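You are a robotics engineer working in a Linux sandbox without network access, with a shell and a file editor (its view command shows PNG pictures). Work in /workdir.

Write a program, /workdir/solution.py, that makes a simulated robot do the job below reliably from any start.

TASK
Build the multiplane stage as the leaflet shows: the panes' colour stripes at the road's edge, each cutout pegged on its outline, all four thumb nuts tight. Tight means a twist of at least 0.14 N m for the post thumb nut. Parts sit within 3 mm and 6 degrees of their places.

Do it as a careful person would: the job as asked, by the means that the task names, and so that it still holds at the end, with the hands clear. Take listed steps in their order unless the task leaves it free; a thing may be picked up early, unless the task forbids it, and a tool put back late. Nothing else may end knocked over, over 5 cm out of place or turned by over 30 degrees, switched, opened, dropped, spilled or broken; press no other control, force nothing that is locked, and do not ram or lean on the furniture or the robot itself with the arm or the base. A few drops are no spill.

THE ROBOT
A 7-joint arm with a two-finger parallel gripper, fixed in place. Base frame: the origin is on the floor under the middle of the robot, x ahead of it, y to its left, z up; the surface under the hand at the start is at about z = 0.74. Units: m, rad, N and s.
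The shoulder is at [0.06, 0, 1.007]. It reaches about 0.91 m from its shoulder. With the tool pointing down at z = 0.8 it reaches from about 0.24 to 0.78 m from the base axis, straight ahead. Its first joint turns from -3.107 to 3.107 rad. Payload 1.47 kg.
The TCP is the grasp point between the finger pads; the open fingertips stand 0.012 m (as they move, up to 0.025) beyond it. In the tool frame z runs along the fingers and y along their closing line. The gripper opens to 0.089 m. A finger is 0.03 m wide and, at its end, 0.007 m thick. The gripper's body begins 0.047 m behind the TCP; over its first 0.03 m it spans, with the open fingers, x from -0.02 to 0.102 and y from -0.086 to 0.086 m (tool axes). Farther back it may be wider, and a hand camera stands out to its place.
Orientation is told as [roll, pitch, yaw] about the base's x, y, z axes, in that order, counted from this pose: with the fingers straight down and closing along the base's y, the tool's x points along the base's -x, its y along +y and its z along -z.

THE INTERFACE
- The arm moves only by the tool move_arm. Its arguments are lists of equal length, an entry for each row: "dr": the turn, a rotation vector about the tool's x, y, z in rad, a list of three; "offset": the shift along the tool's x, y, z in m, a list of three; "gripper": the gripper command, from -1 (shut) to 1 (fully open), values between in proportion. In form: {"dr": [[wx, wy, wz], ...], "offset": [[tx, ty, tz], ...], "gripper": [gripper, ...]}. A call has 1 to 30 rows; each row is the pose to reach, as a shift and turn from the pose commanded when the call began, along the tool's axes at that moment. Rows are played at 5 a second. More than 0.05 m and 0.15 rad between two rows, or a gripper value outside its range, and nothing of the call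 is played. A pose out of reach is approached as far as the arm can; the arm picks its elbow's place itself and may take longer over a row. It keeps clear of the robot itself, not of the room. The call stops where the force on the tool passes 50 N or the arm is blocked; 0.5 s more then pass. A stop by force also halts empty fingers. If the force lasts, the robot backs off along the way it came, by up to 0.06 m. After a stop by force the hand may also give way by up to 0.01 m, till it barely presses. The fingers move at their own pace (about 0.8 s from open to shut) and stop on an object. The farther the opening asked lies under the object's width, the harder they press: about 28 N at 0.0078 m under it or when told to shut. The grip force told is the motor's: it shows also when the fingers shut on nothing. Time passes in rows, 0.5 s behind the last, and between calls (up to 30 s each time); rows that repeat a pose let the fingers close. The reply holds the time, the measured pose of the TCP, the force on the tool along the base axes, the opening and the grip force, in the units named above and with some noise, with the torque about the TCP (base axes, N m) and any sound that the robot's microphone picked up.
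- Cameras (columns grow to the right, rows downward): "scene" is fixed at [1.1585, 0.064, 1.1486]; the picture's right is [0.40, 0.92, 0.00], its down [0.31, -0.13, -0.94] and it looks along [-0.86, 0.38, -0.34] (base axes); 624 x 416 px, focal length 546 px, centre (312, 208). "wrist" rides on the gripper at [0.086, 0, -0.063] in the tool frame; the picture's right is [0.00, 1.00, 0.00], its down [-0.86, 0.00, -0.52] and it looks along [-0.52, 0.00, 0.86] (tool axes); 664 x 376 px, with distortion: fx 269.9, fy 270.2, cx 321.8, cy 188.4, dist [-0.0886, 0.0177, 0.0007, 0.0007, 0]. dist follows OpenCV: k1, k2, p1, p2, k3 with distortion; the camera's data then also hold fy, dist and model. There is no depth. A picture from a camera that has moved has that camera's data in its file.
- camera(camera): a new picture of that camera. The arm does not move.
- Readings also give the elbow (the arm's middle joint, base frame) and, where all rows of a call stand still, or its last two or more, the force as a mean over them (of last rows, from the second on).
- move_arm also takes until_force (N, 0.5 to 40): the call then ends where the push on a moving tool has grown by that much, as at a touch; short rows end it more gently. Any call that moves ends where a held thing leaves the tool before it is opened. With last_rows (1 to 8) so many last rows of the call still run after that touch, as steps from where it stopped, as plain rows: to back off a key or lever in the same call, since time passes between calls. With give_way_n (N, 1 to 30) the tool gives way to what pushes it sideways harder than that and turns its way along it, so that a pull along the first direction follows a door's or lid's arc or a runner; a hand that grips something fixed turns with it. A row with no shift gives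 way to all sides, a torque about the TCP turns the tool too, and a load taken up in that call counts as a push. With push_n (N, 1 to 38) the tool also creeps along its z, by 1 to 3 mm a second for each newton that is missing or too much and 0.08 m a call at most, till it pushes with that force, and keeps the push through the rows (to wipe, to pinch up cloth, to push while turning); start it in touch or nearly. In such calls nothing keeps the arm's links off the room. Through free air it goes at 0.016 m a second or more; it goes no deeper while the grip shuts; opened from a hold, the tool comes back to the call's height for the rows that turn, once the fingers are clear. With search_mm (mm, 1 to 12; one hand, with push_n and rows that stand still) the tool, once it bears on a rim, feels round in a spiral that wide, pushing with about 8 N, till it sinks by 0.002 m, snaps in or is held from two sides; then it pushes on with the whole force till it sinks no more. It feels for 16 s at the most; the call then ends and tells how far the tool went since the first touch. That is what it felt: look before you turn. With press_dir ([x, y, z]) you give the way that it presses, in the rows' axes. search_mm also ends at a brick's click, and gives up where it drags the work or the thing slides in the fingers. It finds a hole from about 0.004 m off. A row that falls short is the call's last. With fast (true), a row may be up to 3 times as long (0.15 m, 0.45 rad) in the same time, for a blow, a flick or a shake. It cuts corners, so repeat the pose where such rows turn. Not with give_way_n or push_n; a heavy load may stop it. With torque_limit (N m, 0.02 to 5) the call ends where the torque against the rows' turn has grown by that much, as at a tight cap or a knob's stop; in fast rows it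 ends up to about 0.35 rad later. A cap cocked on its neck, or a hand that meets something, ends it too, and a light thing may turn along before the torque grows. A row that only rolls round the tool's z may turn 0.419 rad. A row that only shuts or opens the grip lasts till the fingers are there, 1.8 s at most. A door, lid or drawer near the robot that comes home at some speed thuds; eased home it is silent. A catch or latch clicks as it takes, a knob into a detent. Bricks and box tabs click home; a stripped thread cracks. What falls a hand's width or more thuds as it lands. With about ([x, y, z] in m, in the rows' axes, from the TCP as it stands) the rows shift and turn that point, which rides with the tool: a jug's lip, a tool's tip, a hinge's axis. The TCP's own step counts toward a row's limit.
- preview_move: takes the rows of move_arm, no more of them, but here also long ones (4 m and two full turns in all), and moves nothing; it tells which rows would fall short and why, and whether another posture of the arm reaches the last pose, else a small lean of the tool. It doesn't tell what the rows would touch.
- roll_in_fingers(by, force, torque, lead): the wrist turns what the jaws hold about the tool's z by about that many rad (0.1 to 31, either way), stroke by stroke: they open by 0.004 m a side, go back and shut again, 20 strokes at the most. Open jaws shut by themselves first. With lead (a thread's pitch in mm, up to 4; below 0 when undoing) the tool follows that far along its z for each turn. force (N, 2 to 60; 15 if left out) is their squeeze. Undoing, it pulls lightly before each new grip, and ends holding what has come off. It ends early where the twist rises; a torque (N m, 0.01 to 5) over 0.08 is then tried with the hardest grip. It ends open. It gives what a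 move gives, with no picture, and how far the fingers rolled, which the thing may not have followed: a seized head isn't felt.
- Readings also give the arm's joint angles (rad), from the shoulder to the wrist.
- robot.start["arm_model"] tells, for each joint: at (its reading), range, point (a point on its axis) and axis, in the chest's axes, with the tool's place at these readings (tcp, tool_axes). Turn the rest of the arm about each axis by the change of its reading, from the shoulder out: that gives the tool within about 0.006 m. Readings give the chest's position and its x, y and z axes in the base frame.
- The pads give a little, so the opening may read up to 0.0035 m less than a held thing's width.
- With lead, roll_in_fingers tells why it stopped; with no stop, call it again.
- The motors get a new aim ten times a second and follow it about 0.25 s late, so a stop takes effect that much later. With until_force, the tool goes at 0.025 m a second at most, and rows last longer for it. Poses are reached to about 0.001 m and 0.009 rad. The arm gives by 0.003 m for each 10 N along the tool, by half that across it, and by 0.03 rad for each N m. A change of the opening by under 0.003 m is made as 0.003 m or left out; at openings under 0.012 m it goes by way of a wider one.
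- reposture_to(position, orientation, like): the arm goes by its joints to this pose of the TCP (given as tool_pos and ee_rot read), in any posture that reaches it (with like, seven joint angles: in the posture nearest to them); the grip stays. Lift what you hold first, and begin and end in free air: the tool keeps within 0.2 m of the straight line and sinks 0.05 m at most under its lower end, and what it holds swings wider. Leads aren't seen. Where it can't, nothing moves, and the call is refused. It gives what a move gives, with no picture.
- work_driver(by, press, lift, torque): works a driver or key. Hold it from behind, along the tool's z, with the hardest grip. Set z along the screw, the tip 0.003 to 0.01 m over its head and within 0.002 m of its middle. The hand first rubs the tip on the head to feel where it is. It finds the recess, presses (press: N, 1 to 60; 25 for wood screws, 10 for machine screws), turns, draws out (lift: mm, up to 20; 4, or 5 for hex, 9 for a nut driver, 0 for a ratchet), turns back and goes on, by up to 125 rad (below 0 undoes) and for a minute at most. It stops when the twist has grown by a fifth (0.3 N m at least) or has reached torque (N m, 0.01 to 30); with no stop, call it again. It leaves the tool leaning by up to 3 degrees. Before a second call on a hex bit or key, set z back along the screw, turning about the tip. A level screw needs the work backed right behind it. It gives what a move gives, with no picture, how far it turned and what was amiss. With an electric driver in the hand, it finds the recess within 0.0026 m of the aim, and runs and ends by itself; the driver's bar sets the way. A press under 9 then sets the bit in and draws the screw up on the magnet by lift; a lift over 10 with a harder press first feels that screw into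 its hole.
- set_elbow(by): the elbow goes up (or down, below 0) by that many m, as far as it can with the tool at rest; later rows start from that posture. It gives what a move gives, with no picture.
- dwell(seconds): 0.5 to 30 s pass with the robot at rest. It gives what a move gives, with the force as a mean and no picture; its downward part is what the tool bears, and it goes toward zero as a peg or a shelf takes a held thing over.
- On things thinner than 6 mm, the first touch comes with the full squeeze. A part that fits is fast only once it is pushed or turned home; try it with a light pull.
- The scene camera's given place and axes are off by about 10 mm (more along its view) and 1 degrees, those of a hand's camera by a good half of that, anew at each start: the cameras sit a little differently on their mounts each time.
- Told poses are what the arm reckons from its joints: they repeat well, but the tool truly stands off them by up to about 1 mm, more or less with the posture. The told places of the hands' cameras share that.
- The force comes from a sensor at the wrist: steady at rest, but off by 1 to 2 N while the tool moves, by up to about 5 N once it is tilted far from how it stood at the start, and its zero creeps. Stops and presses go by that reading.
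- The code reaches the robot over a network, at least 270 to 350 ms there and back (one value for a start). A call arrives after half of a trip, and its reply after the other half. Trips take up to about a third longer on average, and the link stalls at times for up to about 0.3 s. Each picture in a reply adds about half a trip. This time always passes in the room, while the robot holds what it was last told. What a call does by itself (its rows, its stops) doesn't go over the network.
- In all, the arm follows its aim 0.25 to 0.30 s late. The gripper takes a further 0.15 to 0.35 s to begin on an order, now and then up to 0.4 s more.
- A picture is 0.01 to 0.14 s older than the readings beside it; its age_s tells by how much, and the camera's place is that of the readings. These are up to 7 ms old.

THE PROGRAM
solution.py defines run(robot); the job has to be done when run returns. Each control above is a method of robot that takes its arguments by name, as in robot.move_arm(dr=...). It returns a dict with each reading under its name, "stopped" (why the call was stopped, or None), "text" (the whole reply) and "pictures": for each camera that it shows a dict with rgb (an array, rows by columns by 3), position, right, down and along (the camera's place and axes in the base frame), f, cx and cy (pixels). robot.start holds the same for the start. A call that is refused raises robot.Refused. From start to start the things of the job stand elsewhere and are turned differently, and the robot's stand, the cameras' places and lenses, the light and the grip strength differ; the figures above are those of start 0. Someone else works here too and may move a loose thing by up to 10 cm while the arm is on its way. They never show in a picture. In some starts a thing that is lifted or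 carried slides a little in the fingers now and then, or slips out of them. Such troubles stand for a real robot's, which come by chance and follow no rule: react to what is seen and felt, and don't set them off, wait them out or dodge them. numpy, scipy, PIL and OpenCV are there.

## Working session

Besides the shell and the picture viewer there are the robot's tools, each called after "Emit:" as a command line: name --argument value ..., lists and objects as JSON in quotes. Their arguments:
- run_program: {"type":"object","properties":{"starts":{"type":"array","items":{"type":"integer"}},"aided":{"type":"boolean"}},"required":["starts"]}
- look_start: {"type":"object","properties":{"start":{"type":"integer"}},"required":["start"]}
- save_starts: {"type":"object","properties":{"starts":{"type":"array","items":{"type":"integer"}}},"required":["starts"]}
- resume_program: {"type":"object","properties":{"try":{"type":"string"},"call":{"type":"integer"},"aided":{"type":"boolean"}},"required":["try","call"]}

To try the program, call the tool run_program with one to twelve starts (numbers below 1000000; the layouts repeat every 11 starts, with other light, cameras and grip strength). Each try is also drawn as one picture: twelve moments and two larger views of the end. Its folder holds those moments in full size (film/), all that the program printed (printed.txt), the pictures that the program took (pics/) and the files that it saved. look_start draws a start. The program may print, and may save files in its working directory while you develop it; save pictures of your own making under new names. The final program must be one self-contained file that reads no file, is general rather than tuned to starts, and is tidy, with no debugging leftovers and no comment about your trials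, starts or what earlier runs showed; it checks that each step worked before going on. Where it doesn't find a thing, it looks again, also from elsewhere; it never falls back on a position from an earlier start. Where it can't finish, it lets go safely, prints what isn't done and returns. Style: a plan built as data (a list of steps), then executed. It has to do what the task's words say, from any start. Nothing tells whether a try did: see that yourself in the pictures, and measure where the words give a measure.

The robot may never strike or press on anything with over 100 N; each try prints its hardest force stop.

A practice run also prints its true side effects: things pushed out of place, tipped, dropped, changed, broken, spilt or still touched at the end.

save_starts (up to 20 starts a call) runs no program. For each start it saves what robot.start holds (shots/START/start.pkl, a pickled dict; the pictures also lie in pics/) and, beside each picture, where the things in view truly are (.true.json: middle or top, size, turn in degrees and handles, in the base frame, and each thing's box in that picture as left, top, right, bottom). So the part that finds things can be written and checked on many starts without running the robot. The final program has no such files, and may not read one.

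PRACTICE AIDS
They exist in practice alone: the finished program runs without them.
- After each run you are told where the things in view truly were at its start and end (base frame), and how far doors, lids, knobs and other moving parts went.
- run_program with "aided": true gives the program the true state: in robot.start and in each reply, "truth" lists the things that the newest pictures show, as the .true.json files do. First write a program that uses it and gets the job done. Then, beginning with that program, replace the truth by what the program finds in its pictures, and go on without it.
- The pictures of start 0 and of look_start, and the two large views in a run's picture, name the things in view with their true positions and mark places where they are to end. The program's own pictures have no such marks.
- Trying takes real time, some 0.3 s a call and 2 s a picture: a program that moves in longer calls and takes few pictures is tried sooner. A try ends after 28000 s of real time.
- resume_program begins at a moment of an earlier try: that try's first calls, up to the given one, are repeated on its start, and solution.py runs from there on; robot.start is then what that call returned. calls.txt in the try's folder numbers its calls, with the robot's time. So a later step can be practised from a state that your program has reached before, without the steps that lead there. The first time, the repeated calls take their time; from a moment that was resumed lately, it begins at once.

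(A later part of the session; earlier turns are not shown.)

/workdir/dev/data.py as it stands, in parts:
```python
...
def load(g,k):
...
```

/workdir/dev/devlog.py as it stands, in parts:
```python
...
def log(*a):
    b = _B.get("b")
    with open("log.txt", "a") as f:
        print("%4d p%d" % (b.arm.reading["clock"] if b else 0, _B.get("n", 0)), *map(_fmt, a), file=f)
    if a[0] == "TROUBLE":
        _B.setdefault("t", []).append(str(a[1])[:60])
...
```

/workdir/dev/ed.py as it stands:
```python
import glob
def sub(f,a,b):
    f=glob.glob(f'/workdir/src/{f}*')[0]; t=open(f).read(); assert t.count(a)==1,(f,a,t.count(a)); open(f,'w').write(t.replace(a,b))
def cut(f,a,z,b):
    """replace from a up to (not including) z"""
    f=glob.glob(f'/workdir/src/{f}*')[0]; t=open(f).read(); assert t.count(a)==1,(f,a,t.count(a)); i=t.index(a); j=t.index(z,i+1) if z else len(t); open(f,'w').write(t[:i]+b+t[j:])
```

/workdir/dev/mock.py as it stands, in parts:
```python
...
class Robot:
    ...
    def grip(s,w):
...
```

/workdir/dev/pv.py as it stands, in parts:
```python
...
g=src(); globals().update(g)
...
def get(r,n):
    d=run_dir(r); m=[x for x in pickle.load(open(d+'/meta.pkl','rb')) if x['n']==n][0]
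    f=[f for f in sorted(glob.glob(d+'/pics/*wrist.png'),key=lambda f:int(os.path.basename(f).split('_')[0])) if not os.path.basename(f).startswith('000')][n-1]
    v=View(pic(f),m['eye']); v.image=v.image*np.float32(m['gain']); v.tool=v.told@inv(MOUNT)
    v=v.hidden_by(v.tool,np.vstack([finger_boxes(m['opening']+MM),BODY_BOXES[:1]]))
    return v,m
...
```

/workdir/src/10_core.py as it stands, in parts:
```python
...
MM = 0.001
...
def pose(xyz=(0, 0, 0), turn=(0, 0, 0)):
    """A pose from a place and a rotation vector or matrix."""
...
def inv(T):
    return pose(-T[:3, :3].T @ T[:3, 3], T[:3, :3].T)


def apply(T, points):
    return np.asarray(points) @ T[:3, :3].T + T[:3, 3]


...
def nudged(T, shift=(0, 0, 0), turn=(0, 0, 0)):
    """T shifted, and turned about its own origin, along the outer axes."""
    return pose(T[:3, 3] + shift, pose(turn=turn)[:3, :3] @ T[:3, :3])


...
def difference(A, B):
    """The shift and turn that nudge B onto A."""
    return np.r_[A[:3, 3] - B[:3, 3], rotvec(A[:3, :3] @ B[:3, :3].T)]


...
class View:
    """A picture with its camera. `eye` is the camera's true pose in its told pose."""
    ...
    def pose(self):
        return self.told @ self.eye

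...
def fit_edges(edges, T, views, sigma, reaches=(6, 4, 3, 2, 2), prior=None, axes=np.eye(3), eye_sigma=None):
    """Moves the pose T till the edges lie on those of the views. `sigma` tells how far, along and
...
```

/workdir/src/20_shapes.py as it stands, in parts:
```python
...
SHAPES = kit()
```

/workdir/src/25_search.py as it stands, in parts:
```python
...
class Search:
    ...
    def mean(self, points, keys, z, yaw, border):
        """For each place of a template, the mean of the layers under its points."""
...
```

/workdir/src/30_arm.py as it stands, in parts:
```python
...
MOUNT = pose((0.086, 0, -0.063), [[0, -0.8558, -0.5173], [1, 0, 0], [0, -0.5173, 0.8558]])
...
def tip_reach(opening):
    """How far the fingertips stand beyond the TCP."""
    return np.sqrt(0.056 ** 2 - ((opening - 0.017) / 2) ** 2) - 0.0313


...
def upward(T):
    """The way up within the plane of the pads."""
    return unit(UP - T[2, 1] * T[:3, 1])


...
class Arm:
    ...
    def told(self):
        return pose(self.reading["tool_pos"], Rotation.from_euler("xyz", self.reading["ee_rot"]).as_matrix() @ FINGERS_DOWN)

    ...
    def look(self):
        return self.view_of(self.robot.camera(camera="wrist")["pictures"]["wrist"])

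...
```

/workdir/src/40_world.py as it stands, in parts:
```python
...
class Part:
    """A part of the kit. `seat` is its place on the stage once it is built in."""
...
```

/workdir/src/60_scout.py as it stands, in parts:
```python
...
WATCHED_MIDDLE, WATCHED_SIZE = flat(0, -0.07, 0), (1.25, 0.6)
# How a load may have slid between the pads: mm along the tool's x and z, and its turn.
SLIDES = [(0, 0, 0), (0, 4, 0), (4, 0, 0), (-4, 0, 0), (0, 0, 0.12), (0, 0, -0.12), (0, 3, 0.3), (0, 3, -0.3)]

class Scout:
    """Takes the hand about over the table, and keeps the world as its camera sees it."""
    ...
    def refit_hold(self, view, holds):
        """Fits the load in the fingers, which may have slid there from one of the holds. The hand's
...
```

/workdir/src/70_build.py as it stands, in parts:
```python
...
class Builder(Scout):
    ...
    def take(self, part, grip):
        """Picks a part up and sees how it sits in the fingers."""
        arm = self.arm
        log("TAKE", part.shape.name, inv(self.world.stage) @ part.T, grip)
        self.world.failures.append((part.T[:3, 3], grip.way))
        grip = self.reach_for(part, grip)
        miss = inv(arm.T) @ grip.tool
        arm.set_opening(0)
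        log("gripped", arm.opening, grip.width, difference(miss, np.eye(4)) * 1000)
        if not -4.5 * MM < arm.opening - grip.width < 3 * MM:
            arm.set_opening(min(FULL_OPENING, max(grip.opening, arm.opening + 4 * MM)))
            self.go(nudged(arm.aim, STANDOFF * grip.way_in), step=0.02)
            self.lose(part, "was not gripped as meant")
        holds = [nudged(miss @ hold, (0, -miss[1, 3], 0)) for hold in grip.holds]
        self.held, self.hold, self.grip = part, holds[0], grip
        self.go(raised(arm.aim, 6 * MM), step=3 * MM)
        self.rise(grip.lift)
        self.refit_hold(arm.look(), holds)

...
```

```bash
cd /workdir/dev; export OMP_NUM_THREADS=1; cat > t_hold.py <<'E'
from pv import *
import re
run=sys.argv[1]
key={'sun':'sun','cloud':'cloud','tree':'tree','house':'house','ramp':'ramp','cat':'cat','thumb nut':'nut','blue pane':'blue','green pane':'green','purple pane':'purple'}
rows=[]
for d in sorted(glob.glob(f'/workdir/runs/{run}_start*')):
    if d.endswith('67'): continue
    M={m['n']:m for m in pickle.load(open(d+'/meta.pkl','rb'))}; Tr=pickle.load(open(d+'/truth.pkl','rb'))
    F=[f for f in sorted(glob.glob(d+'/pics/*wrist.json'),key=lambda f:int(os.path.basename(f).split('_')[0])) if not os.path.basename(f).startswith('000')]
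    for l in open(d+'/log.txt'):
        m=re.match(r'\s*(\d+) p(\d+) hold (\S+) \[(.*?)\] slid (\S+) \[(.*?)\]',l)
        if not m: continue
        n=int(m[2]); a,b=float(m[3]),float(m[5]); da,db=[np.array(m[k].split(),float) for k in (4,6)]
        me=M[n]; p=json.load(open(F[n-1])); p['rgb']=np.zeros((2,2,3)); tool=View(p).told@inv(MOUNT)
        sh=SHAPES[me['held']]; c0=apply(me['hold'],sh.bounds[0].mean(0))
        ts=[t for t in Tr[n-2] if key.get(sh.name,sh.name) in t['name']]
        if not ts: continue
        e=min((apply(inv(tool),t['centre'])-c0 for t in ts),key=np.linalg.norm)*1000
        if np.linalg.norm(e)>40: continue
        rows.append((d[-2:],n,sh.name,e,a,b,da,db))
        if b>a+0.08 or np.linalg.norm(e)>2.6: print(d[-2:],n,'%-12s'%sh.name,'true',e.round(1),'tight %.2f'%a,da[:3],'slid %.2f'%b,db,'*' if b>a+.12 else '')
E=np.array([r[3] for r in rows]); print(len(rows),np.median(E,0),np.median(np.abs(E),0))
E
python t_hold.py 016 | cut -c1-150
```

```text
66 71 sun          true [-1.   1.5  0.9] tight 0.51 [-0.4  0.4  0.2] slid 0.76 [ -2.5   0.1   1.9   0.6 -11.3   0.1] *
66 122 ramp         true [-1.6  1.  -0. ] tight 0.53 [-0.5  0.3  0.4] slid 0.67 [ -1.9   0.1   1.8   1.  -12.8  -3.2] *
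66 132 cat          true [ 0.1  1.2 -0.3] tight 0.76 [-0.6  0.1  0.5] slid 0.84 [ -1.1   0.1   1.    8.4 -17.1   0.8] 
66 136 cat          true [ 1.9  1.5 -1.5] tight 0.82 [-0. -0.  0.] slid 0.83 [-0.1  0.   0.1  1.8 -1.9  4.1] 
68 59 sun          true [-1.3 -0.2 -0.3] tight 0.53 [-0.1  0.1  0.2] slid 0.79 [   0.     0.1    2.     1.1 -248.9   -0.9] *
68 60 sun          true [ 2.4 -1.2 -1.1] tight 0.72 [ 0.1  0.  -0.2] slid 0.75 [  0.4   0.1  -0.4   0.1 -14.5  -0.9] 
68 66 sun          true [-3.   0.2  0.2] tight 0.52 [-0.3 -0.1  0.1] slid 0.69 [   0.5    0.     2.4   -1.6 -281.8    0.8] *
68 68 sun          true [ 2.  -1.9 -1.5] tight 0.58 [-0.  -0.   0.1] slid 0.73 [ -2.9   0.1   0.    3.6 269.7  -0.1] *
68 92 tree         true [ 2.1 -0.2 -0.3] tight 0.50 [-0.3  0.1  0.1] slid 0.62 [ -2.    0.1   2.1   6.6 -12.6   0.9] *
68 93 tree         true [ 3.6 -0.4 -2.3] tight 0.64 [-0.  -0.1 -0. ] slid 0.65 [ -0.2  -0.1   0.2   3.7 -11.8   8.5] 
68 94 tree         true [ 3.2 -0.4 -2.8] tight 0.66 [-0.  0. -0.] slid 0.67 [ -0.2   0.    0.1   3.4 -10.1   3.2] 
68 95 tree         true [ 3.3 -0.1 -2.4] tight 0.67 [ 0.  0. -0.] slid 0.67 [-0.1  0.   0.1  1.8 -8.8  1.8] 
68 96 tree         true [ 3.7 -0.1 -2.4] tight 0.66 [-0. -0. -0.] slid 0.66 [ 0.  -0.  -0.1  1.7  0.4  1. ] 
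68 97 tree         true [ 4.1 -0.5 -2.3] tight 0.65 [ 0. -0. -0.] slid 0.65 [ -0.5  -0.1   0.5  -1.8 -11.4   2.3] 
68 98 tree         true [ 3.5  0.3 -2.3] tight 0.64 [-0.  0. -0.] slid 0.65 [-0.   0.  -0.   5.5 -2.9  2.3] 
68 99 tree         true [ 3.3 -0.5 -2.3] tight 0.67 [0. 0. 0.] slid 0.67 [-0.   0.   0.   1.2 -0.1  1.9] 
68 100 tree         true [ 3.8 -0.3 -2.8] tight 0.65 [ 0.  0. -0.] slid 0.65 [ 0.2  0.  -0.2  2.7  3.8  0.2] 
68 122 low riser    true [ 1.3 -1.1 -0.8] tight 0.55 [-0.   0.   0.1] slid 0.64 [ -2.2   0.    1.7   2.5 -15.3   4.3] 
68 131 ramp         true [ 0.6 -0.7 -0.3] tight 0.61 [-0.2  0.4  0.3] slid 0.74 [ -2.    0.4   2.3   5.7 -12.3  -0.9] *
68 132 ramp         true [ 3.2 -1.3 -2.4] tight 0.75 [-0.  0.  0.] slid 0.75 [-0.2  0.1  0.2  3.  -6.7  5.1] 
68 136 cat          true [-0.9 -1.2  0.6] tight 0.60 [-0.3  0.2  0.5] slid 0.70 [-1.2  0.2  1.6  2.6 -5.   1.2] 
69 117 blue pane    true [-2.2 -0.3  1.5] tight 0.75 [-0.7 -0.3  0.5] slid 0.78 [-1.1  0.1  0.9 -5.9 -5.7 -2.7] 
69 118 blue pane    true [-2.4  0.8  0.9] tight 0.73 [-0.2  0.1  0.3] slid 0.77 [-0.4  0.4  0.6 -5.3 -2.7 -1.4] 
69 134 cloud        true [-0.9 -0.7  1.7] tight 0.61 [ 0.1 -0.2  0.5] slid 0.76 [ -1.4  -0.2   2.3  -3.3 -23.6  -1. ] *
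69 136 cloud        true [ 2.   1.4 -1.1] tight 0.67 [-0.  0.  0.] slid 0.67 [ -0.3   0.    0.4  -1.2 -10.    5. ] 
69 199 green pane   true [-2.9  0.3  1.1] tight 0.73 [-0.5  0.   0.3] slid 0.76 [-0.7  0.2  0.5 -0.5 -4.4  2.7] 
69 234 cat          true [-0.9  0.8  0.1] tight 0.66 [-1.1  0.  -0.1] slid 0.81 [ -2.    0.    1.    7.8 -24.7   4.7] *
69 239 thumb nut    true [-2.1  0.8  1.7] tight 0.73 [0.1 0.  0.1] slid 0.73 [ 0.2  0.  -0.   0.9  1.2  0.8] 
69 240 thumb nut    true [-2.   0.9  1.5] tight 0.58 [0. 0. 0.] slid 0.59 [-0.  -0.   0.  -1.7 19.1  0.5] 
70 51 tall riser   true [ 0.2 -0.9  2.9] tight 0.39 [ 0.6 -0.1  0.7] slid 0.74 [ 0.1 -0.1  2.9  2.  -0.7  1.2] *
70 79 sun          true [-1.2  0.   1.9] tight 0.61 [ 0.  -0.   0.7] slid 0.79 [-1.5  0.1  2.3  2.4  0.3  0.3] *
70 90 cloud        true [ 0.5 -1.   0.8] tight 0.70 [ 0.1 -0.1  0.6] slid 0.79 [ -0.7  -0.1   1.5  -5.8 -15.2  -6.1] 
70 91 cloud        true [0.2 0.6 0.8] tight 0.32 [0.1 0.5 0.1] slid 0.43 [  0.8   0.7  -1.4   4.  -70.2  -0.6] 
70 94 cloud        true [-0.4 -0.5  1.1] tight 0.37 [0.1 0.1 0. ] slid 0.47 [  1.    0.1  -1.2   3.  -14.8  -4.4] 
70 98 cloud        true [-0.1 -0.7  1. ] tight 0.34 [ 0.  -0.1 -0. ] slid 0.43 [  1.5  -0.1  -2.1  -2.3 -26.5   1. ] 
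70 99 cloud        true [-0.4 -0.4  0.5] tight 0.27 [0.2 0.2 0.1] slid 0.38 [  5.2   0.2   1.1  -8.6 -10.1   1.5] 
70 138 house        true [-0.4 -0.5  2.6] tight 0.62 [ 0.8 -0.   1.1] slid 0.72 [ -0.5   0.    2.6  -3.9 -36.6  -6. ] 
70 148 low riser    true [-0.3 -0.4 -0. ] tight 0.40 [-0.1 -0.1  0. ] slid 0.51 [ -3.9  -0.    0.4  -0.2 -61.1   3.5] 
70 149 low riser    true [0.2 0.1 0.8] tight 0.50 [-0.   0.   0.1] slid 0.64 [ -3.3  -0.    0.4   2.5 -55.5   6.2] *
70 150 low riser    true [ 3.2 -0.7 -0.1] tight 0.63 [-0.1  0.  -0. ] slid 0.63 [ -1.3   0.1   0.3   0.8 -14.8  -1.7] 
70 151 low riser    true [ 3.4 -0.9 -0.2] tight 0.65 [-0.  0.  0.] slid 0.66 [ -1.3   0.1   0.3   1.3 -16.1  -1.3] 
70 152 low riser    true [ 3.8 -0.8 -0.1] tight 0.63 [-0.  0.  0.] slid 0.63 [-0.4  0.   0.2  0.9 -2.9 -0.7] 
70 153 low riser    true [ 4.  -0.9  0.1] tight 0.63 [-0.  0.  0.] slid 0.65 [ -1.2   0.    0.2   1.4 -16.3   0.2] 
70 154 low riser    true [ 3.9 -0.8  0.1] tight 0.65 [-0. -0.  0.] slid 0.67 [ -1.2   0.    0.2   1.8 -16.5   0.4] 
70 155 low riser    true [ 3.7 -0.9 -0.2] tight 0.65 [-0.  0. -0.] slid 0.65 [ -1.2   0.    0.1   0.9 -18.9  -0.1] 
70 156 low riser    true [ 3.7 -0.5 -0.1] tight 0.62 [-0. -0. -0.] slid 0.64 [ -1.1   0.    0.1   1.8 -18.7   0.5] 
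70 157 low riser    true [ 3.5 -1.2 -0.4] tight 0.55 [ 0. -0.  0.] slid 0.55 [-0.2 -0.  -0.   0.5 -4.7  0.4] 
70 170 low riser    true [ 0.2 -1.2 -0.6] tight 0.46 [-0.2  0.1 -0.1] slid 0.54 [ -3.    0.1  -0.1  -0.5 -47.7   1.7] 
70 171 low riser    true [ 0.6 -1.  -0.4] tight 0.54 [-0.1 -0.   0. ] slid 0.66 [ -3.1  -0.   -0.    0.4 -56.6   1.1] 
70 180 ramp         true [-0.1 -0.2  0.8] tight 0.60 [-0.3  0.   0.6] slid 0.73 [-1.4  0.1  1.7  3.2  3.   1.7] *
70 185 cat          true [-0.4 -0.8  0.1] tight 0.63 [-0.4 -0.2  0.3] slid 0.87 [ -1.7   0.    1.6  11.5 -26.7  -3.5] *
70 206 thumb nut    true [-0.6  0.6  3.2] tight 0.15 [0.3 0.1 0.2] slid 0.71 [ 1.1 -0.   1.9 -4.9 37.6 -0.1] *
71 71 cloud        true [-0.4 -0.4  1.1] tight 0.63 [0.1 0.3 0.6] slid 0.75 [ -1.5   0.2   2.2  -4.2 -13.6 -13.8] *
71 99 tree         true [ 0.8  0.4 -0.3] tight 0.60 [-0.3  0.   0.1] slid 0.68 [-0.9  0.1  0.7 10.5 15.5  7.8] 
71 126 low riser    true [-4.1  1.6  7.9] tight 0.20 [-0.3  1.6 -0.2] slid 0.66 [  1.2   2.5   1.  -25.3 -96.   26.4] *
71 127 low riser    true [-4.2 -2.1  7. ] tight 0.65 [-0.1 -0.  -0.1] slid 0.68 [-2.3 -0.2  0.5 -1.9 85.8  3.8] 
72 66 sun          true [ 0.2 -1.2  1.4] tight 0.54 [0.4 0.1 0.8] slid 0.80 [-1.7 -0.1  3.2  2.8  4.8 -0.5] *
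72 70 sun          true [ 1.6 -1.1 -1.8] tight 0.80 [-0.1  0.  -0. ] slid 0.81 [-0.3 -0.   0.3 -1.3 -8.   0.6] 
72 102 house        true [-0.3 -1.2  0.4] tight 0.56 [-0.3  0.1 -0.1] slid 0.72 [ -0.6   0.    0.4  31.1   6.  -16.9] *
72 112 low riser    true [ 6.7 -0.5  1.9] tight 0.44 [ 0.3 -0.4  0.1] slid 0.58 [  4.8  -0.3   1.3   0.2 135.2  -6.4] *
72 129 ramp         true [ 1.2 -1.  -2.7] tight 0.58 [-0.5  0.4  0. ] slid 0.86 [-1.1  0.3  0.1 -6.6 65.3  3. ] *
72 130 ramp         true [ 2.3 -1.7 -2.9] tight 0.75 [-0.1 -0.   0. ] slid 0.76 [-0.1 -0.1 -0.1 -4.6 14.1 -1.7] 
72 131 ramp         true [ 3.  -1.9 -2.9] tight 0.74 [-0. -0.  0.] slid 0.75 [ 0.  -0.1 -0.2 -2.9 12.8 -2.6] 
72 135 cat          true [-0.9 -0.2  0.6] tight 0.72 [-0.2  0.2  0.6] slid 0.85 [-1.4  0.1  1.8  3.7  1.8  1.4] *
73 17 thumb nut    true [-0.5  0.9  2.3] tight 0.50 [ 0.8 -0.   1. ] slid 0.65 [-0.8 -0.1  2.7 -0.2 22.3  0.1] *
73 49 tall riser   true [-5.3  0.5  5.9] tight 0.15 [ 0.1 -0.4  0. ] slid 0.50 [ -5.   -0.3   3.5  27.2  16.5 -48.5] *
73 50 tall riser   true [-1.  -0.2  1.9] tight 0.52 [-0.1 -0.1  0.3] slid 0.77 [ -1.1  -0.1   2.8  -1.4 -23.3   1. ] *
73 74 sun          true [-1.3  0.1  1. ] tight 0.45 [ 0.2 -0.   0.5] slid 0.68 [ -1.7  -0.2   2.5  -3.  -14.3  -1.4] *
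73 80 cloud        true [-0.  -0.3 -0.4] tight 0.55 [-0.2 -0.1  0.1] slid 0.64 [ -1.9   0.2   2.   -2.5 -10.4 -10.2] 
73 89 medium riser true [-0.7  0.8  1. ] tight 0.52 [-0.2 -0.1  0.3] slid 0.61 [ -1.4  -0.    2.2  -0.  -14.6  -1.8] 
73 95 green pane   true [ 2.9 -1.3  8.8] tight 0.04 [ 0.1  0.  -0. ] slid 0.26 [  0.1  -0.3   8.8   7.6  35.1 -17.2] *
73 96 green pane   true [ 2.3 -0.3 -4.5] tight 0.24 [-0.2 -0.  -0.2] slid 0.62 [ 1.2  0.5 -4.3 -3.2 -3.1 15.6] *
73 100 tree         true [-0.8 -1.  -0.7] tight 0.51 [-0.5 -0.  -0.2] slid 0.62 [ -2.2  -0.1   1.4   0.8 -15.6  -9.7] 
73 111 low riser    true [ 0.   1.  -0.1] tight 0.52 [-0.1 -0.   0.1] slid 0.63 [ -3.   -0.1   1.1   0.5 -33.5  -2.5] 
73 115 low riser    true [-0.1  0.8  0.5] tight 0.45 [ 0.2 -0.2  0.9] slid 0.58 [-1.3 -0.3  2.  -0.7 10.2 -0.9] *
73 126 ramp         true [-0.7  0.8  0.3] tight 0.54 [-0.1  0.2  0.4] slid 0.78 [  4.1  -1.2  -2.4   4.5 -69.7   2.7] *
73 127 ramp         true [-3.7  1.7  2.8] tight 0.71 [-0.  -0.1 -0. ] slid 0.72 [ 0.1 -0.2 -0.3  5.6 14.9  1.3] 
73 145 ramp         true [ 0.8 -0.  -0.4] tight 0.72 [-0.   0.2  0.2] slid 0.84 [ -0.7   0.1   1.1 -14.4  14.9   7.9] *
75 16 cloud        true [-0.3  0.4  0.5] tight 0.71 [0.  0.2 0.4] slid 0.80 [ -1.    0.2   1.4   1.6 -32.6   1.9] 
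75 17 cloud        true [-0.8 -0.6  1.1] tight 0.69 [ 0.1 -0.   0.1] slid 0.82 [ -1.2  -0.    1.5   1.9 -52.    5.5] *
75 74 tall riser   true [4.6 0.4 2.9] tight 0.38 [-0.1  0.1  0.1] slid 0.69 [ 2.9  0.2  1.7  0.3 48.3 -0.4] *
75 153 cat          true [-0.1  0.   0.3] tight 0.74 [-0.7  0.2  0.3] slid 0.87 [-1.7  0.3  1.3  5.6 -0.7 -1.3] *
76 55 tall riser   true [-0.5 -1.4  2.4] tight 0.50 [ 0.7 -0.   1. ] slid 0.68 [ -0.4  -0.1   2.6  -3.5 -18.1   2.1] *
76 60 tall riser   true [-1.  -1.5  0.5] tight 0.57 [-0.4  0.   0.3] slid 0.66 [-1.2  0.   1.4 -1.9 -3.7 -0.7] 
76 61 tall riser   true [-1.  -1.7 -0. ] tight 0.57 [-0.2  0.1  0.3] slid 0.68 [ -1.2   0.    1.7   0.2 -15.5   1. ] 
76 70 sun          true [ 2.6  0.7 -0.8] tight 0.66 [-0.1 -0.1  0.5] slid 0.82 [-0.6 -0.2  1.  -7.  31.4 -0. ] *
76 71 sun          true [ 0.2  1.5 -2.2] tight 0.77 [ 0.1 -0.  -0.2] slid 0.81 [  0.3   0.   -0.3   5.2 -21.5   1.9] 
76 77 sun          true [-0.3 -2.3  1.3] tight 0.42 [-0.1  0.   0.3] slid 0.67 [-2.5  0.   2.8  1.5 -0.9 -0.6] *
76 78 sun          true [ 3.1 -0.7 -2.3] tight 0.63 [ 0.1  0.  -0. ] slid 0.67 [ -0.2   0.    0.4  -0.9 -30.1   1. ] 
76 79 sun          true [ 3.4 -0.9 -2.2] tight 0.57 [ 0.  0. -0.] slid 0.59 [ -0.8   0.    1.    3.3 -30.1   0.4] 
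76 80 sun          true [ 3.5 -1.5 -2.5] tight 0.57 [ 0. -0. -0.] slid 0.60 [ -0.3  -0.    0.4  -0.2 -27.8   0.6] 
76 81 sun          true [ 3.2 -0.6 -2.2] tight 0.62 [ 0. -0.  0.] slid 0.65 [ -0.4  -0.    0.5  -2.4 -26.3  -0.3] 
76 82 sun          true [ 2.9 -1.4 -2.6] tight 0.57 [-0.2  0.  -0.1] slid 0.59 [ 0.3  0.1 -0.6 -0.5 26.5 -0.5] 
76 83 sun          true [ 4.1 -0.8 -2.6] tight 0.68 [ 0.1 -0.   0.1] slid 0.71 [ -0.3  -0.    0.6  -1.4 -26.6   0.1] 
76 84 sun          true [ 4.  -0.8 -2.7] tight 0.68 [ 0. -0.  0.] slid 0.70 [ -0.3  -0.    0.5  -1.9 -18.1   0.2] 
76 85 sun          true [ 3.1 -1.4 -2.4] tight 0.57 [-0. -0.  0.] slid 0.59 [ -0.9  -0.    1.   -3.9 -25.1   0.6] 
76 86 sun          true [ 3.2 -1.  -2.8] tight 0.57 [-0.  0.  0.] slid 0.59 [ -0.2  -0.    0.3  -3.3 -14.1  -0.4] 
76 87 sun          true [ 3.6 -0.9 -2.8] tight 0.55 [-0.  0.  0.] slid 0.58 [ -0.7   0.1   0.8  -3.1 -28.6   0.3] 
76 88 sun          true [ 4.1 -0.8 -2.3] tight 0.59 [-0. -0.  0.] slid 0.61 [ -0.4  -0.1   0.4   3.2 -13.2  -0. ] 
76 89 sun          true [ 3.5 -0.8 -2.3] tight 0.56 [-0.  0. -0.] slid 0.57 [ -0.2   0.    0.2   2.9 -12.7  -0.4] 
76 103 sun          true [-1.6 -1.7  1.4] tight 0.55 [ 0.1 -0.1  0.5] slid 0.73 [-1.7  0.2  2.7 -2.2  8.  -0.1] *
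76 109 cloud        true [-2.7 -0.5 -0.8] tight 0.47 [-0.1 -0.  -0. ] slid 0.49 [ -1.3  -0.1   1.2   0.8 -27.4   6.3] 
76 119 medium riser true [-1.  -2.3 -0.8] tight 0.58 [-0.1  0.   0.3] slid 0.63 [ -1.    0.    1.3   0.8 -10.4   0.1] 
76 128 tree         true [ 0.5 -1.6 -0.6] tight 0.50 [-0.6  0.1 -0.2] slid 0.60 [ -2.3   0.1   1.5   4.  -10.2  -2.5] 
76 129 tree         true [ 2.  -1.9 -0.8] tight 0.52 [-0.2  0.   0. ] slid 0.56 [ -1.6  -0.    1.4   7.1 -22.8   1.9] 
76 143 low riser    true [-6.4 -1.3  7. ] tight 0.29 [-0.  -0.   0.1] slid 0.58 [-3.8 -0.5  1.3 -7.2 36.3  7.3] *
76 144 low riser    true [-2.  -1.3  7. ] tight 0.41 [0. 0. 0.] slid 0.49 [ -3.7   0.6   4.3   4.2 187.1  -8.6] 
76 145 low riser    true [-2.7 -1.8  6.4] tight 0.45 [-0.2  0.  -0. ] slid 0.47 [ -3.7   0.7   3.4   1.  181.5  -6.4] 
76 157 purple pane  true [-1.1 -2.5  0.5] tight 0.76 [-0.1  0.1  0.2] slid 0.77 [-0.4 -0.   0.4  4.6 -3.5  0.9] 
76 161 ramp         true [-0.7 -1.8 -0.4] tight 0.53 [-0.5  0.3  0.2] slid 0.75 [  4.5  -0.9  -3.1   0.3 -66.3   8.6] *
76 162 ramp         true [-5.5 -0.6  2.2] tight 0.63 [ 0.  -0.1 -0.1] slid 0.64 [ 0.3 -0.1 -0.3  2.1 -4.1 -0.4] 
76 163 ramp         true [-5.6 -1.5  2.6] tight 0.64 [-0.  -0.1 -0.1] slid 0.64 [ 0.2 -0.1 -0.4  3.8 -3.4 -4.1] 
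76 164 ramp         true [-2.9  0.3  3.1] tight 0.74 [ 0.1 -0.1 -0.2] slid 0.76 [  0.4  -0.1  -0.5  -1.7 -11.1   0.6] 
76 170 ramp         true [-1.1  2.   0.5] tight 0.66 [0.2 0.2 0.5] slid 0.75 [-1.7 -0.1  2.4 -1.6 -3.5 -3.6] 
76 171 ramp         true [-0.1  2.1 -0.1] tight 0.39 [ 0.1 -0.1  0.3] slid 0.61 [-2.4 -0.3  2.5 12.7 16.8 -2.2] *
76 172 ramp         true [ 2.2  2.4 -2.2] tight 0.60 [-0. -0. -0.] slid 0.61 [ 0.1  0.  -0.1  7.2  5.7  3.7] 
76 173 ramp         true [ 2.1  2.6 -1.8] tight 0.66 [-0.  0.  0.] slid 0.67 [ 0.1  0.1 -0.   4.8  3.2  1.8] 
76 174 ramp         true [ 2.3  2.7 -2.5] tight 0.65 [-0. -0.  0.] slid 0.65 [ 0.1  0.  -0.1  4.7  4.1  2.4] 
76 175 ramp         true [ 2.8  2.1 -2. ] tight 0.67 [-0.   0.1  0. ] slid 0.68 [-0.2  0.1  0.2  3.2 -1.9  1.7] 
412 [-0.0849 -0.2271 -0.122 ] [0.7359 0.7451 0.6225]
```

```bash
cd /workdir/dev; export OMP_NUM_THREADS=1; grep -n "def fit_edges" -A62 ../src/10_core.py; grep -n "refit_hold\|self.hold\b *=\|self.hold," ../src/*.py | cut -c1-140
```

```text
261:def fit_edges(edges, T, views, sigma, reaches=(6, 4, 3, 2, 2), prior=None, axes=np.eye(3), eye_sigma=None):
262-    """Moves the pose T till the edges lie on those of the views. `sigma` tells how far, along and
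263-    about the axes, it may well be from the prior. Each of several views may be a little off its
264-    told place. With eye_sigma the camera's mount is fitted too."""
265-    prior, count = T if prior is None else prior, len(views)
266-    slack = np.zeros((count, 3))
267-    stiffness = np.diag(1 / np.r_[sigma, eye_sigma or [1e-6] * 6, [0.5 * MM if count > 1 else 1e-6] * (3 * count)] ** 2)
268-    stiffness[:6, :6] = np.kron(np.eye(2), axes) @ stiffness[:6, :6] @ np.kron(np.eye(2), axes.T)
269-    for reach in reaches:
270-        rows, shifts, trusts, weights = [], [], [], []
271-        for k, view in enumerate(views):
272-            seeming = nudged(T, slack[k])
273-            index, pixels, outward = edges.seen(seeming, view)
274-            if len(index) < 3:
275-                continue
276-            shift, contrast = feel_edges(view, pixels, outward, edges.kind[index], reach)
277-            points = apply(seeming, edges.point[index])
278-            push = ((view.project(points[:, None] + 1e-5 * np.eye(3)) - pixels[:, None]) @ outward[..., None])[..., 0] / 1e-5
279-            row = np.zeros((len(index), len(stiffness)))
280-            row[:, :3] = row[:, 12 + 3 * k:15 + 3 * k] = push
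281-            row[:, 3:6] = np.cross(points - seeming[:3, 3], push)
282-            if eye_sigma:
283-                row[:, 6:12] = -np.c_[push, np.cross(points - view.place, push)] @ np.kron(np.eye(2), view.pose[:3, :3])
284-            rows.append(row)
285-            shifts.append(shift)
286-            trusts.append(contrast ** 2 / (contrast ** 2 + 5.0 ** 2))
287-            weights.append(edges.weight[index])
288-        if not rows:
289-            return Fit(T, 0.0, 0, np.asarray(sigma, float))
290-        J, shift, trust, weight = (np.concatenate(a) for a in (rows, shifts, trusts, weights))
291-        offset = np.r_[difference(T, prior), difference(views[0].eye, np.eye(4)) * bool(eye_sigma), slack.ravel()]
292-        step = np.zeros(len(offset))
293-        for width in np.array([1.0, 0.6, 0.4, 0.3]) * reach:
294-            w = weight * trust / (1 + ((shift - J @ step) / width) ** 2) ** 2 / reach ** 2
295-            information = J.T @ (J * w[:, None]) + stiffness
296-            step = np.linalg.solve(information, J.T @ (w * shift) - stiffness @ offset)
297-        T, slack = nudged(T, step[:3], step[3:6]), slack + step[12:].reshape(-1, 3)
298-        if eye_sigma:
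299-            views[0].eye[:] = views[0].eye @ pose(step[6:9], step[9:12])
300-    agreement = trust * np.exp(-0.5 * ((shift - J @ step) / 0.6) ** 2)
301-    return Fit(T, weight @ agreement / weight.sum(), weight.sum(), np.sqrt(np.diag(np.linalg.inv(information)))[:6])
../src/60_scout.py:18:        self.held = self.hold = None
../src/60_scout.py:23:        return (min(low, lowest(T @ self.hold, self.held.shape.bounds)) if self.held else low) - self.world.clear_heig
../src/60_scout.py:89:            view = view.hidden_by(view.tool @ self.hold, self.held.shape.boxes)
../src/60_scout.py:240:    def refit_hold(self, view, holds):
../src/60_scout.py:253:        self.hold = inv(view.tool) @ fit.T if fit.score > 0.2 else holds[0]
../src/70_build.py:81:        self.held, self.hold, self.grip = part, holds[0], grip
../src/70_build.py:84:        self.refit_hold(arm.look(), holds)
../src/70_build.py:114:        self.refit_hold(arm.look(), [self.hold])
../src/70_build.py:149:                place = choose_rest(world, part, self.grip, self.hold, *self.outlook(part))
../src/70_build.py:210:        cost, yaw = site.seating(self.hold, width, entry)
../src/70_build.py:218:            self.refit_hold(view, [self.hold])
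../src/70_build.py:225:            error = arm.settle(hover, apply(self.hold, guide_points(shape)), 0.5 * MM if shape.kind == "nut" else 0.7
../src/70_build.py:247:        log("home", difference(self.arm.T @ self.hold, goal) * 1000)
../src/70_build.py:316:            part.T, self.turned = arm.T @ self.hold, 0.0
```

```bash
cd /workdir/dev; export OMP_NUM_THREADS=1; python - <<'E'
from ed import *
sub('60','''# How a load may have slid between the pads: mm along the tool's x and z, and its turn.
SLIDES = [(0, 0, 0), (0, 4, 0), (4, 0, 0), (-4, 0, 0), (0, 0, 0.12), (0, 0, -0.12), (0, 3, 0.3), (0, 3, -0.3)]''',
'''# How a load may have slid between the pads: mm sideways and down, and its turn.
SLIDES = [(0, 0, 0), (0, 4, 0), (0, 8, 0), (0, 0, 0.12), (0, 0, -0.12), (0, 3, 0.3), (0, 3, -0.3), (4, 0, 0), (-4, 0, 0)]''')
sub('60','self.held = self.hold = None','self.held = self.hold = self.gripped = None')
cut('60','    def refit_hold(',None,'''    def refit_hold(self, view, askew=False):
        """Fits the load in the fingers. Its distance from the camera is hard to tell, so it is taken to sit as
        it was gripped, or to have slid straight down, unless it was gripped askew or isn't seen so.
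        The hand's shadow spoils the colours, so only the edges count."""
        tool, up = view.tool, upward(view.tool)
        axes = np.c_[np.cross(tool[:3, 1], up), tool[:3, 1], up]
        pads = pose(apply(tool, (0, 0, tip_reach(self.arm.opening) - 4 * MM)), axes)
        gripped = [tool @ hold for hold in self.gripped]
        slides = [pads @ pose((x * MM, 0, -z * MM), (0, turn, 0)) @ inv(pads) @ gripped[0] for x, z, turn in SLIDES]

        def best(guesses, shifts, turns, reaches=(10, 8, 6, 4, 3, 2, 2)):
            fits = [fit_edges(self.held.shape.edges, T, [view], np.r_[np.array(shifts) * MM, turns], reaches, axes=axes) for T in guesses]
            return max(fits, key=lambda fit: fit.score * min(1, fit.count / 15))

        fit = kept = best(gripped, (0.6, 0.6, 0.8), (0.012, 0.02, 0.012), (5, 4, 3, 2, 2))
        slid = best(slides[:1 if kept.score > 0.7 else -2], (0.6, 0.8, 4), (0.03, 0.15, 0.02))
        log("hold", kept.score, difference(inv(tool) @ kept.T, self.gripped[0]) * 1000, "slid", slid.score, difference(inv(tool) @ slid.T, self.gripped[0]) * 1000)
        fit = slid if slid.score > fit.score + 0.1 else fit
        if askew or fit.score < 0.35:
            moved = best(slides + gripped[1:], (4, 1.5, 4), (0.04, 0.15, 0.04))
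            log("moved", moved.score, difference(inv(tool) @ moved.T, self.gripped[0]) * 1000)
            fit = moved if moved.score > fit.score + (0.1 if askew else 0.2) else fit
        self.hold = inv(tool) @ fit.T if fit.score > 0.2 else self.gripped[0]
        if fit is not kept or len(self.gripped) > 1:
            self.gripped = [self.hold]
''')
sub('70','''        holds = [nudged(miss @ hold, (0, -miss[1, 3], 0)) for hold in grip.holds]
        self.held, self.hold, self.grip = part, holds[0], grip''','''        self.gripped = [nudged(miss @ hold, (0, -miss[1, 3], 0)) for hold in grip.holds]
        self.held, self.hold, self.grip = part, self.gripped[0], grip''')
sub('70','self.refit_hold(arm.look(), holds)','self.refit_hold(arm.look(), askew=bool(grip.way.skew or grip.way.roll))')
sub('70','self.refit_hold(arm.look(), [self.hold])','self.refit_hold(arm.look())')
sub('70','self.refit_hold(view, [self.hold])','self.refit_hold(view)')
E
cat > t_hold2.py <<'E'
from pv import *
import re,types
run=sys.argv[1]; L=[]; g['log']=lambda *a:L.append(a)
key={'sun':'sun','cloud':'cloud','tree':'tree','house':'house','ramp':'ramp','cat':'cat','thumb nut':'nut','blue pane':'blue','green pane':'green','purple pane':'purple'}
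rows=[]
for d in sorted(glob.glob(f'/workdir/runs/{run}_start*')):
    if d.endswith('67'): continue
    Tr=pickle.load(open(d+'/truth.pkl','rb')); new=False
    for l in open(d+'/log.txt'):
        if ' TAKE ' in l: new=True; askew=' sk' in l or ' ro' in l
        m=re.match(r'\s*(\d+) p(\d+) hold (\S+) \[(.*?)\] slid (\S+) \[(.*?)\]',l)
        if not m: continue
        n=int(m[2]); v,me=get(os.path.basename(d),n); sh=SHAPES[me['held']]
        if new: b=types.SimpleNamespace(held=Part(sh,None),gripped=[me['hold']],arm=types.SimpleNamespace(opening=me['opening'])); h0=me['hold']
        L.clear(); Scout.refit_hold(b,v,askew and new); new=False
        ts=[t for t in Tr[n-2] if key.get(sh.name,sh.name) in t['name']]
        if not ts: continue
        e,e0=[min((apply(inv(v.tool),t['centre'])-apply(h,sh.bounds[0].mean(0)) for t in ts),key=np.linalg.norm)*1000 for h in (b.hold,h0)]
        if np.linalg.norm(e)>40: continue
        rows.append((e,e0))
        if np.linalg.norm(e[[0,2]])>2.2 or L[0][4]>L[0][1]+.1: print(d[-2:],n,'%-12s'%sh.name,'err',e.round(1),'was',e0.round(1),'%.2f %.2f'%(L[0][1],L[0][4]),L[0][5].round(1)[[0,2,4]],'moved %.2f'%L[1][1] if len(L)>1 else '','askew'*askew)
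E=np.array(rows); print(len(rows),np.sqrt((E**2).mean(0)),np.median(np.abs(E),0))
E
time python t_hold2.py 016 | cut -c1-150
```

```text
66 72 sun          err [ 0.5  1.  -1.3] was [-1.7  1.   1.6] 0.44 0.56 [  -0.4    3.5 -273.1]  
68 59 sun          err [-0.8 -0.3 -0.8] was [-1.3 -0.2 -0.3] 0.52 0.78 [   0.7    1.1 -177.4]  
68 66 sun          err [-2.   0.2 -1.2] was [-3.   0.2  0.2] 0.49 0.68 [   0.8    2.  -266.5]  
68 77 medium riser err [ 2.  -0.4 -1.3] was [ 1.8 -0.3 -1.6] 0.60 0.62 [ -0.5   0.4 -16.2]  
68 82 medium riser err [ 2.2 -0.2 -0.2] was [ 2.5 -0.2  0.3] 0.46 0.55 [ -0.1   1.9 -27.5]  
68 92 tree         err [ 2.2 -0.3 -0.4] was [ 2.1 -0.2 -0.3] 0.49 0.54 [-0.4  0.4 18.9]  
68 132 ramp         err [ 2.  -1.3 -1.2] was [ 1.1 -1.  -0.1] 0.53 0.64 [-0.9  1.1 -5. ]  
69 118 blue pane    err [-2.4  0.9  0.8] was [-3.2  0.6  1.4] 0.71 0.74 [-0.9  0.9 -3.5]  
69 199 green pane   err [-2.5  0.3  0.9] was [-2.9  0.3  1.1] 0.73 0.73 [-0.4  0.3 -3.5]  
69 239 thumb nut    err [-2.2  0.8  1.6] was [-2.1  0.8  1.7] 0.73 0.73 [ 0.   0.2 -1.4]  
69 240 thumb nut    err [-2.   0.9  1.5] was [-1.9  0.9  1.6] 0.58 0.59 [-0.1  0.3 13.9]  
70 51 tall riser   err [ 0.2 -0.8 -0. ] was [ 0.2 -0.9  2.9] 0.40 0.74 [ 0.   3.  -1.3]  
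70 79 sun          err [ 0.1 -0.  -0.3] was [-1.3 -0.1  2.1] 0.62 0.78 [-1.4  2.3  2.6]  
70 91 cloud        err [0.6 0.2 1.6] was [0.3 0.5 1.4] 0.29 0.40 [  0.3  -0.2 -75. ]  
70 92 cloud        err [ 0.4 -0.2 -0.3] was [0.4 0.4 0.6] 0.28 0.41 [-0.3  1.1 68. ]  
70 138 house        err [ 0.2 -0.5  0.1] was [-0.8 -0.5  2.7] 0.61 0.72 [ -0.9   2.7 -22.9]  
70 180 ramp         err [ 0.5 -0.2 -0.2] was [-0.1 -0.2  0.8] 0.59 0.69 [-0.8  1.  27. ]  
70 185 cat          err [ 0.6 -0.7 -0.7] was [-0.4 -0.8  0.1] 0.63 0.74 [ -0.8   0.8 -14.3]  
70 206 thumb nut    err [-0.8  0.6  0.2] was [-0.6  0.6  3. ] 0.15 0.70 [ 0.1  2.8 15.7]  
71 126 low riser    err [-4.7 -0.9  7.5] was [-4.1  1.6  7.9] 0.12 0.20 [-2.6  3.2 21.1] moved 0.66 askew
71 127 low riser    err [-4.  -2.1  7.1] was [-3.6  0.5  7.4] 0.65 0.65 [-0.4  0.3  6.4]  askew
72 66 sun          err [ 1.2 -1.2 -1.2] was [ 0.2 -1.2  1.4] 0.54 0.77 [-1.1  2.6 16.2]  
72 102 house        err [-0.1 -1.1  0.3] was [-0.3 -1.2  0.4] 0.56 0.71 [-0.3  0.1 10.2]  
72 129 ramp         err [ 1.1 -1.3 -2.1] was [ 1.2 -1.  -2.7] 0.55 0.83 [-0.4 -0.7 75.2]  
72 130 ramp         err [ 1.7 -1.7 -2.3] was [ 1.7 -1.3 -2.8] 0.72 0.74 [-0.2 -0.  16.8]  
72 131 ramp         err [ 2.4 -1.9 -2.2] was [ 2.3 -1.5 -2.8] 0.71 0.73 [-0.2 -0.1 18.6]  
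73 17 thumb nut    err [-0.8  0.9  0.5] was [-1.2  0.8  1.5] 0.54 0.64 [-0.7  1.  43.7]  
73 49 tall riser   err [0.2 0.9 0.3] was [-5.3  0.5  5.9] 0.15 0.43 [   0.1    1.5 -283.1] moved 0.61 askew
73 74 sun          err [-0.9  0.2 -0.5] was [-1.3  0.1  1. ] 0.45 0.62 [-0.5  1.4 12.2]  
73 95 green pane   err [-0.2 -1.1  0.4] was [ 2.5 -1.4  8.8] 0.07 0.44 [ 2.9  8.4 34.3]  
73 96 green pane   err [-0.8  0.1  1.3] was [ 1.9 -0.7  4.4] 0.13 0.36 [ 0.1 -5.3 34.9]  
73 115 low riser    err [ 1.3  1.1 -1.3] was [-0.1  0.8  0.5] 0.46 0.59 [-1.5  1.8 16.3]  
73 126 ramp         err [ 0.8  0.7 -1.5] was [-0.7  0.8  0.3] 0.54 0.68 [ -1.4   1.9 -17.4]  
73 127 ramp         err [ 1.7  0.5 -1.6] was [0.  0.5 0.3] 0.76 0.76 [-0.3  0.3 -6.1]  
75 74 tall riser   err [1.1 0.2 0.8] was [4.6 0.4 2.9] 0.38 0.52 [ -0.1   0.7 144.4] moved 0.68 askew
76 55 tall riser   err [-0.1 -1.4 -0. ] was [-0.5 -1.4  2.4] 0.53 0.67 [ -0.2   2.4 -15.7]  
76 61 tall riser   err [-0.1 -1.8 -1.2] was [-1.3 -1.7  0.3] 0.52 0.66 [-1.2  1.5 -3.1]  
76 70 sun          err [ 2.4  0.7 -1.3] was [ 2.6  0.7 -0.8] 0.64 0.80 [-0.1  0.5 44.2]  
76 77 sun          err [ 0.1 -2.4  0.4] was [-0.3 -2.3  1.3] 0.41 0.54 [-0.6  0.9 29.8]  
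76 84 sun          err [ 2.1 -0.8 -0.9] was [ 1.6 -0.7 -0. ] 0.56 0.58 [ -0.1   0.4 -32.9]  
76 90 sun          err [-2.   0.7 -0.2] was [-3.   0.7  0.8] 0.62 0.80 [ -0.2   0.1 -47.4]  
76 103 sun          err [-0.4 -1.9 -0.9] was [-1.6 -1.7  1.4] 0.56 0.72 [-1.4  2.4 15.7]  
76 108 cloud        err [-2.3  0.1 -1.1] was [-2.2  0.1 -0.7] 0.48 0.52 [ -1.3   2.1 -36.2]  
76 109 cloud        err [-2.5 -0.5 -0.6] was [-2.4 -0.4 -0.3] 0.46 0.49 [ -1.2   1.9 -42.9]  
76 143 low riser    err [ 0.2 -1.3 -1.2] was [-6.4 -1.3  7. ] 0.29 0.44 [ -5.7   6.1 180.2] moved 0.60 askew
76 171 ramp         err [-0.2  2.3 -0.5] was [0.1 2.3 0.5] 0.37 0.50 [ 0.   1.1 42.9]  
76 180 cat          err [-2.5 -0.3 -0.3] was [-2.5 -0.2  0.2] 0.59 0.63 [-0.4  0.8  4.1]  
412 [[0.9983 1.0059 0.843 ]
 [1.3355 0.9754 1.4062]] [[0.6141 0.7353 0.4166]
 [0.6909 0.7476 0.5419]]
real	2m8.590s
user	2m6.870s
sys	0m0.673s
```

```bash
cd /workdir/runs; awk '/TAKE low riser/{f=1} f' 016_start71/log.txt | head -24 | cut -c1-330; echo; head -50 016_start74/log.txt | awk '/TAKE tall|STEP tall/{f=1} f' | head -5 | cut -c1-200;  awk '/STEP tall/{f=1} f' 016_start74/log.txt | head -44 | cut -c1-200
```

```text
 830 p106 TAKE low riser <225.6 -150.0 7.9 y0.0 t0.0> g0,-36/0 f0 l0 d13
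 837 p107 refit first 0.549 0.653
 837 p107 refit low riser 0.549 0.653 0.653 [-0.2 0.1 -0.2 2.6 -0.5 0.6] tilt 0.15
 839 p108 refit first 0.237 0.392
 839 p108 refit low riser 0.237 0.392 0.107 [-0.1 -0.0 -0.2 1.4 -0.1 -0.4] tilt 0.0778
 839 p108 TROUBLE the low riser isn't where it was
 853 p109 straightened [0.763, -0.173, 0.744, 2.292, 0.223, 0.637, -0.209] [1.475, -0.164, 0.049, 2.241, 0.033, 0.714, -0.066] None
 866 p112 straightened [1.26, 0.314, -0.805, 1.799, 0.628, 1.035, -1.377] [0.363, 0.206, 0.204, 1.768, 0.298, 1.005, -1.152] None
 873 p115 relocate [np.float64(0.71), np.float64(0.71), np.float64(0.23), np.float64(0.28)] [0.2 0.1 0.0 0.0 -0.0 0.4]
 873 p115 found low riser 0.582 <264.6 -182.0 7.9 y-0.9 t2.1>
 914 p118 INSPECT low riser 0.66 0.786 0.993 <264.7 -181.9 7.6 y-0.8 t1.0>
 914 p118 missing []
 914 p118 STEP low riser(74,0) 2.88
 914 p118 TAKE low riser <264.7 -181.9 7.6 y-0.8 t0.0> g0,-36/0 f0 l0 d13
 929 p119 refit first 0.538 0.633
 929 p119 refit low riser 0.538 0.633 0.638 [-0.0 0.2 -0.1 -3.0 -0.3 -1.5] tilt 0.172
 932 p120 refit first 0.521 0.627
 932 p120 refit low riser 0.521 0.627 0.625 [0.0 -0.3 -0.5 -6.5 -2.4 -1.6] tilt 0.398
 938 p120 gripped 0.018 0.018 [-1.0 0.7 -1.2 -2.7 -2.0 3.8]
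 942 p121 hold 0.599 [-0.1 -0.1 0.1 -0.3 2.7 -5.4] slid 0.602 [-0.1 -0.2 1.1 -0.2 -14.2 -9.5]
 942 p121 INSERT low riser(74,0) 1.01
 946 p122 hold 0.584 [-0.0 -0.0 0.0 -0.2 0.2 -0.7] slid 0.584 [-0.0 -0.0 0.0 -2.3 0.3 -0.8]
 946 p122 stage 0.812 123 [-0.1 0.1 -0.0 0.0 -0.0 -0.4]
 948 p122 settled 0.616

 341 p41 STEP tall riser(74,0) 0.737
 341 p41 TAKE tall riser <185.2 -149.7 20.3 y0.0 t0.0> g0,0/0 f0 l0 d13
 349 p42 refit tall riser 0.792 0.866 0.865 [0.1 0.2 0.2 -0.3 -8.2 0.6] tilt 0.472
 351 p43 refit tall riser 0.729 0.859 0.854 [0.1 -0.1 -0.0 -0.0 -7.3 -0.4] tilt 0.421
 358 p43 gripped 0.018 0.018 [-0.9 -0.2 0.2 -2.4 -3.2 2.7]
 361 p44 hold 0.626 [-0.0 0.1 0.3 0.1 0.5 -3.9] slid 0.644 [-0.3 0.2 0.7 -0.2 -3.3 -4.6]
 361 p44 INSERT tall riser(74,0) 0.0737
 365 p45 hold 0.658 [-0.1 -0.0 0.1 0.2 -1.6 0.2] slid 0.664 [-0.3 0.0 0.5 0.4 -5.6 0.2]
 365 p45 stage 0.759 266 [0.2 0.1 0.0 -0.0 -0.0 -0.5]
 367 p45 settled 0.51
 370 p45 lower False -1.34 [0.4 0.5 0.0] [-0.09, 0.07, 0.03]
 370 p45 entered -8.34
 375 p45 lower False -1.08 [0.2 0.3 -0.4] [-0.06, 0.04, 0.03]
 377 p45 lower False 0.478 [0.9 0.3 1.8] [-0.02, -0.05, 0.03]
 377 p45 home [0.0 0.2 -0.9 1.6 0.4 0.6]
 382 p46 seated? tall riser 0.729 0.846 [0.5 -0.0 -0.0 0.8 -0.0 0.3]
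 382 p46 STEP tall riser(-74,0) 0.0583
 382 p46 TAKE tall riser <179.0 -235.9 28.5 y92.4 t17.9> g0,0/0 f1 l0 d13
 386 p47 refit first 0.0064 0.312
 386 p47 refit tall riser 0.251 0.321 0.314 [-18.3 -11.1 -0.2 7.4 89.4 -40.5] tilt 12.8
 386 p47 TROUBLE the tall riser isn't where it was
 408 p51 straightened [-0.112, 0.274, -1.213, 1.934, 0.672, 1.114, -1.609] [-1.176, 0.073, -0.049, 1.913, 0.379, 1.061, -1.391] None
 417 p54 relocate [np.float64(0.8), np.float64(0.8), np.float64(0.29), np.float64(0.21)] [-0.1 0.0 0.1 -0.1 0.1 0.4]
 417 p54 found tall riser 0.38 <80.1 -0.6 36.7 y0.1 t79.3>
 461 p57 INSPECT tall riser 0.224 0.35 -0.765 <67.5 10.1 38.2 y179.9 t74.7>
 461 p57 found tall riser 0.373 <111.7 -227.5 4.8 y90.2 t71.1>
 471 p57 straightened [-0.63, -0.093, -0.677, 2.395, 0.278, 0.735, 1.763] [-1.068, -0.129, -0.25, 2.354, 0.288, 0.833, 1.77] None
 488 p60 INSPECT tall riser 0.323 0.439 -0.974 <158.3 -239.9 -5.4 y89.9 t119.0>
 488 p60 found tall riser 0.325 <126.8 -223.0 16.5 y89.8 t69.0>
 507 p63 INSPECT tall riser 0.219 0.312 0 <87.0 -284.8 7.1 y-92.2 t86.2>
 537 p67 straightened [-1.169, -0.513, 0.764, 2.499, 0.393, 0.716, 0.023] [-0.443, -0.407, 0.072, 2.454, -0.11, 0.764, 0.393] None
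 549 p69 straightened [0.112, -1.286, 0.689, 2.784, 0.344, 1.396, 1.061] [0.812, -0.984, 0.166, 2.712, -0.211, 1.421, 1.635] None
 554 p71 found tall riser 0.569 <208.6 -240.7 -15.4 y90.5 t104.1>
 591 p71 off aim [3.4 -0.8 4.2 -4.1 -3.3 2.1] _pos: [0.1988, -0.5048, 0.8963] | ee_rot: [-0.002, -0.267, -0.223] | ft_force: [0.3, 0.4, -0.1] | ft_torque: [-0.07, 0.07, 0.02] | opening: 0.0889 | grasp
 595 p71 straightened [-0.358, 0.405, -1.129, 2.023, 0.763, 0.984, 1.478] [-1.391, 0.145, 0.007, 2.032, 0.314, 0.878, 1.791] None
 612 p74 INSPECT tall riser 0.157 0.275 -0.276 <153.1 -233.4 32.2 y89.6 t2.5>
 612 p74 found tall riser 0.493 <224.1 -264.2 2.3 y-90.5 t80.8>
 640 p77 INSPECT tall riser 0.231 0.305 -0.156 <242.1 -223.2 25.6 y89.6 t90.9>
 640 p77 found tall riser 0.469 <272.8 -235.5 9.8 y88.9 t88.5>
 663 p80 INSPECT tall riser 0.212 0.292 0 <222.6 -253.9 2.4 y89.9 t88.4>
 663 p80 missing ['tall riser']
 663 p80 TROUBLE no tall riser was found
 677 p80 straightened [-1.578, -0.15, 0.812, 2.225, 0.483, 0.813, -1.056] [-0.525, -0.141, -0.209, 2.185, 0.272, 0.846, -0.894] None
 696 p84 straightened [-0.103, 0.274, -1.223, 1.936, 0.675, 1.115, -1.618] [-1.197, 0.079, -0.035, 1.904, 0.386, 1.073, -1.401] None
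```

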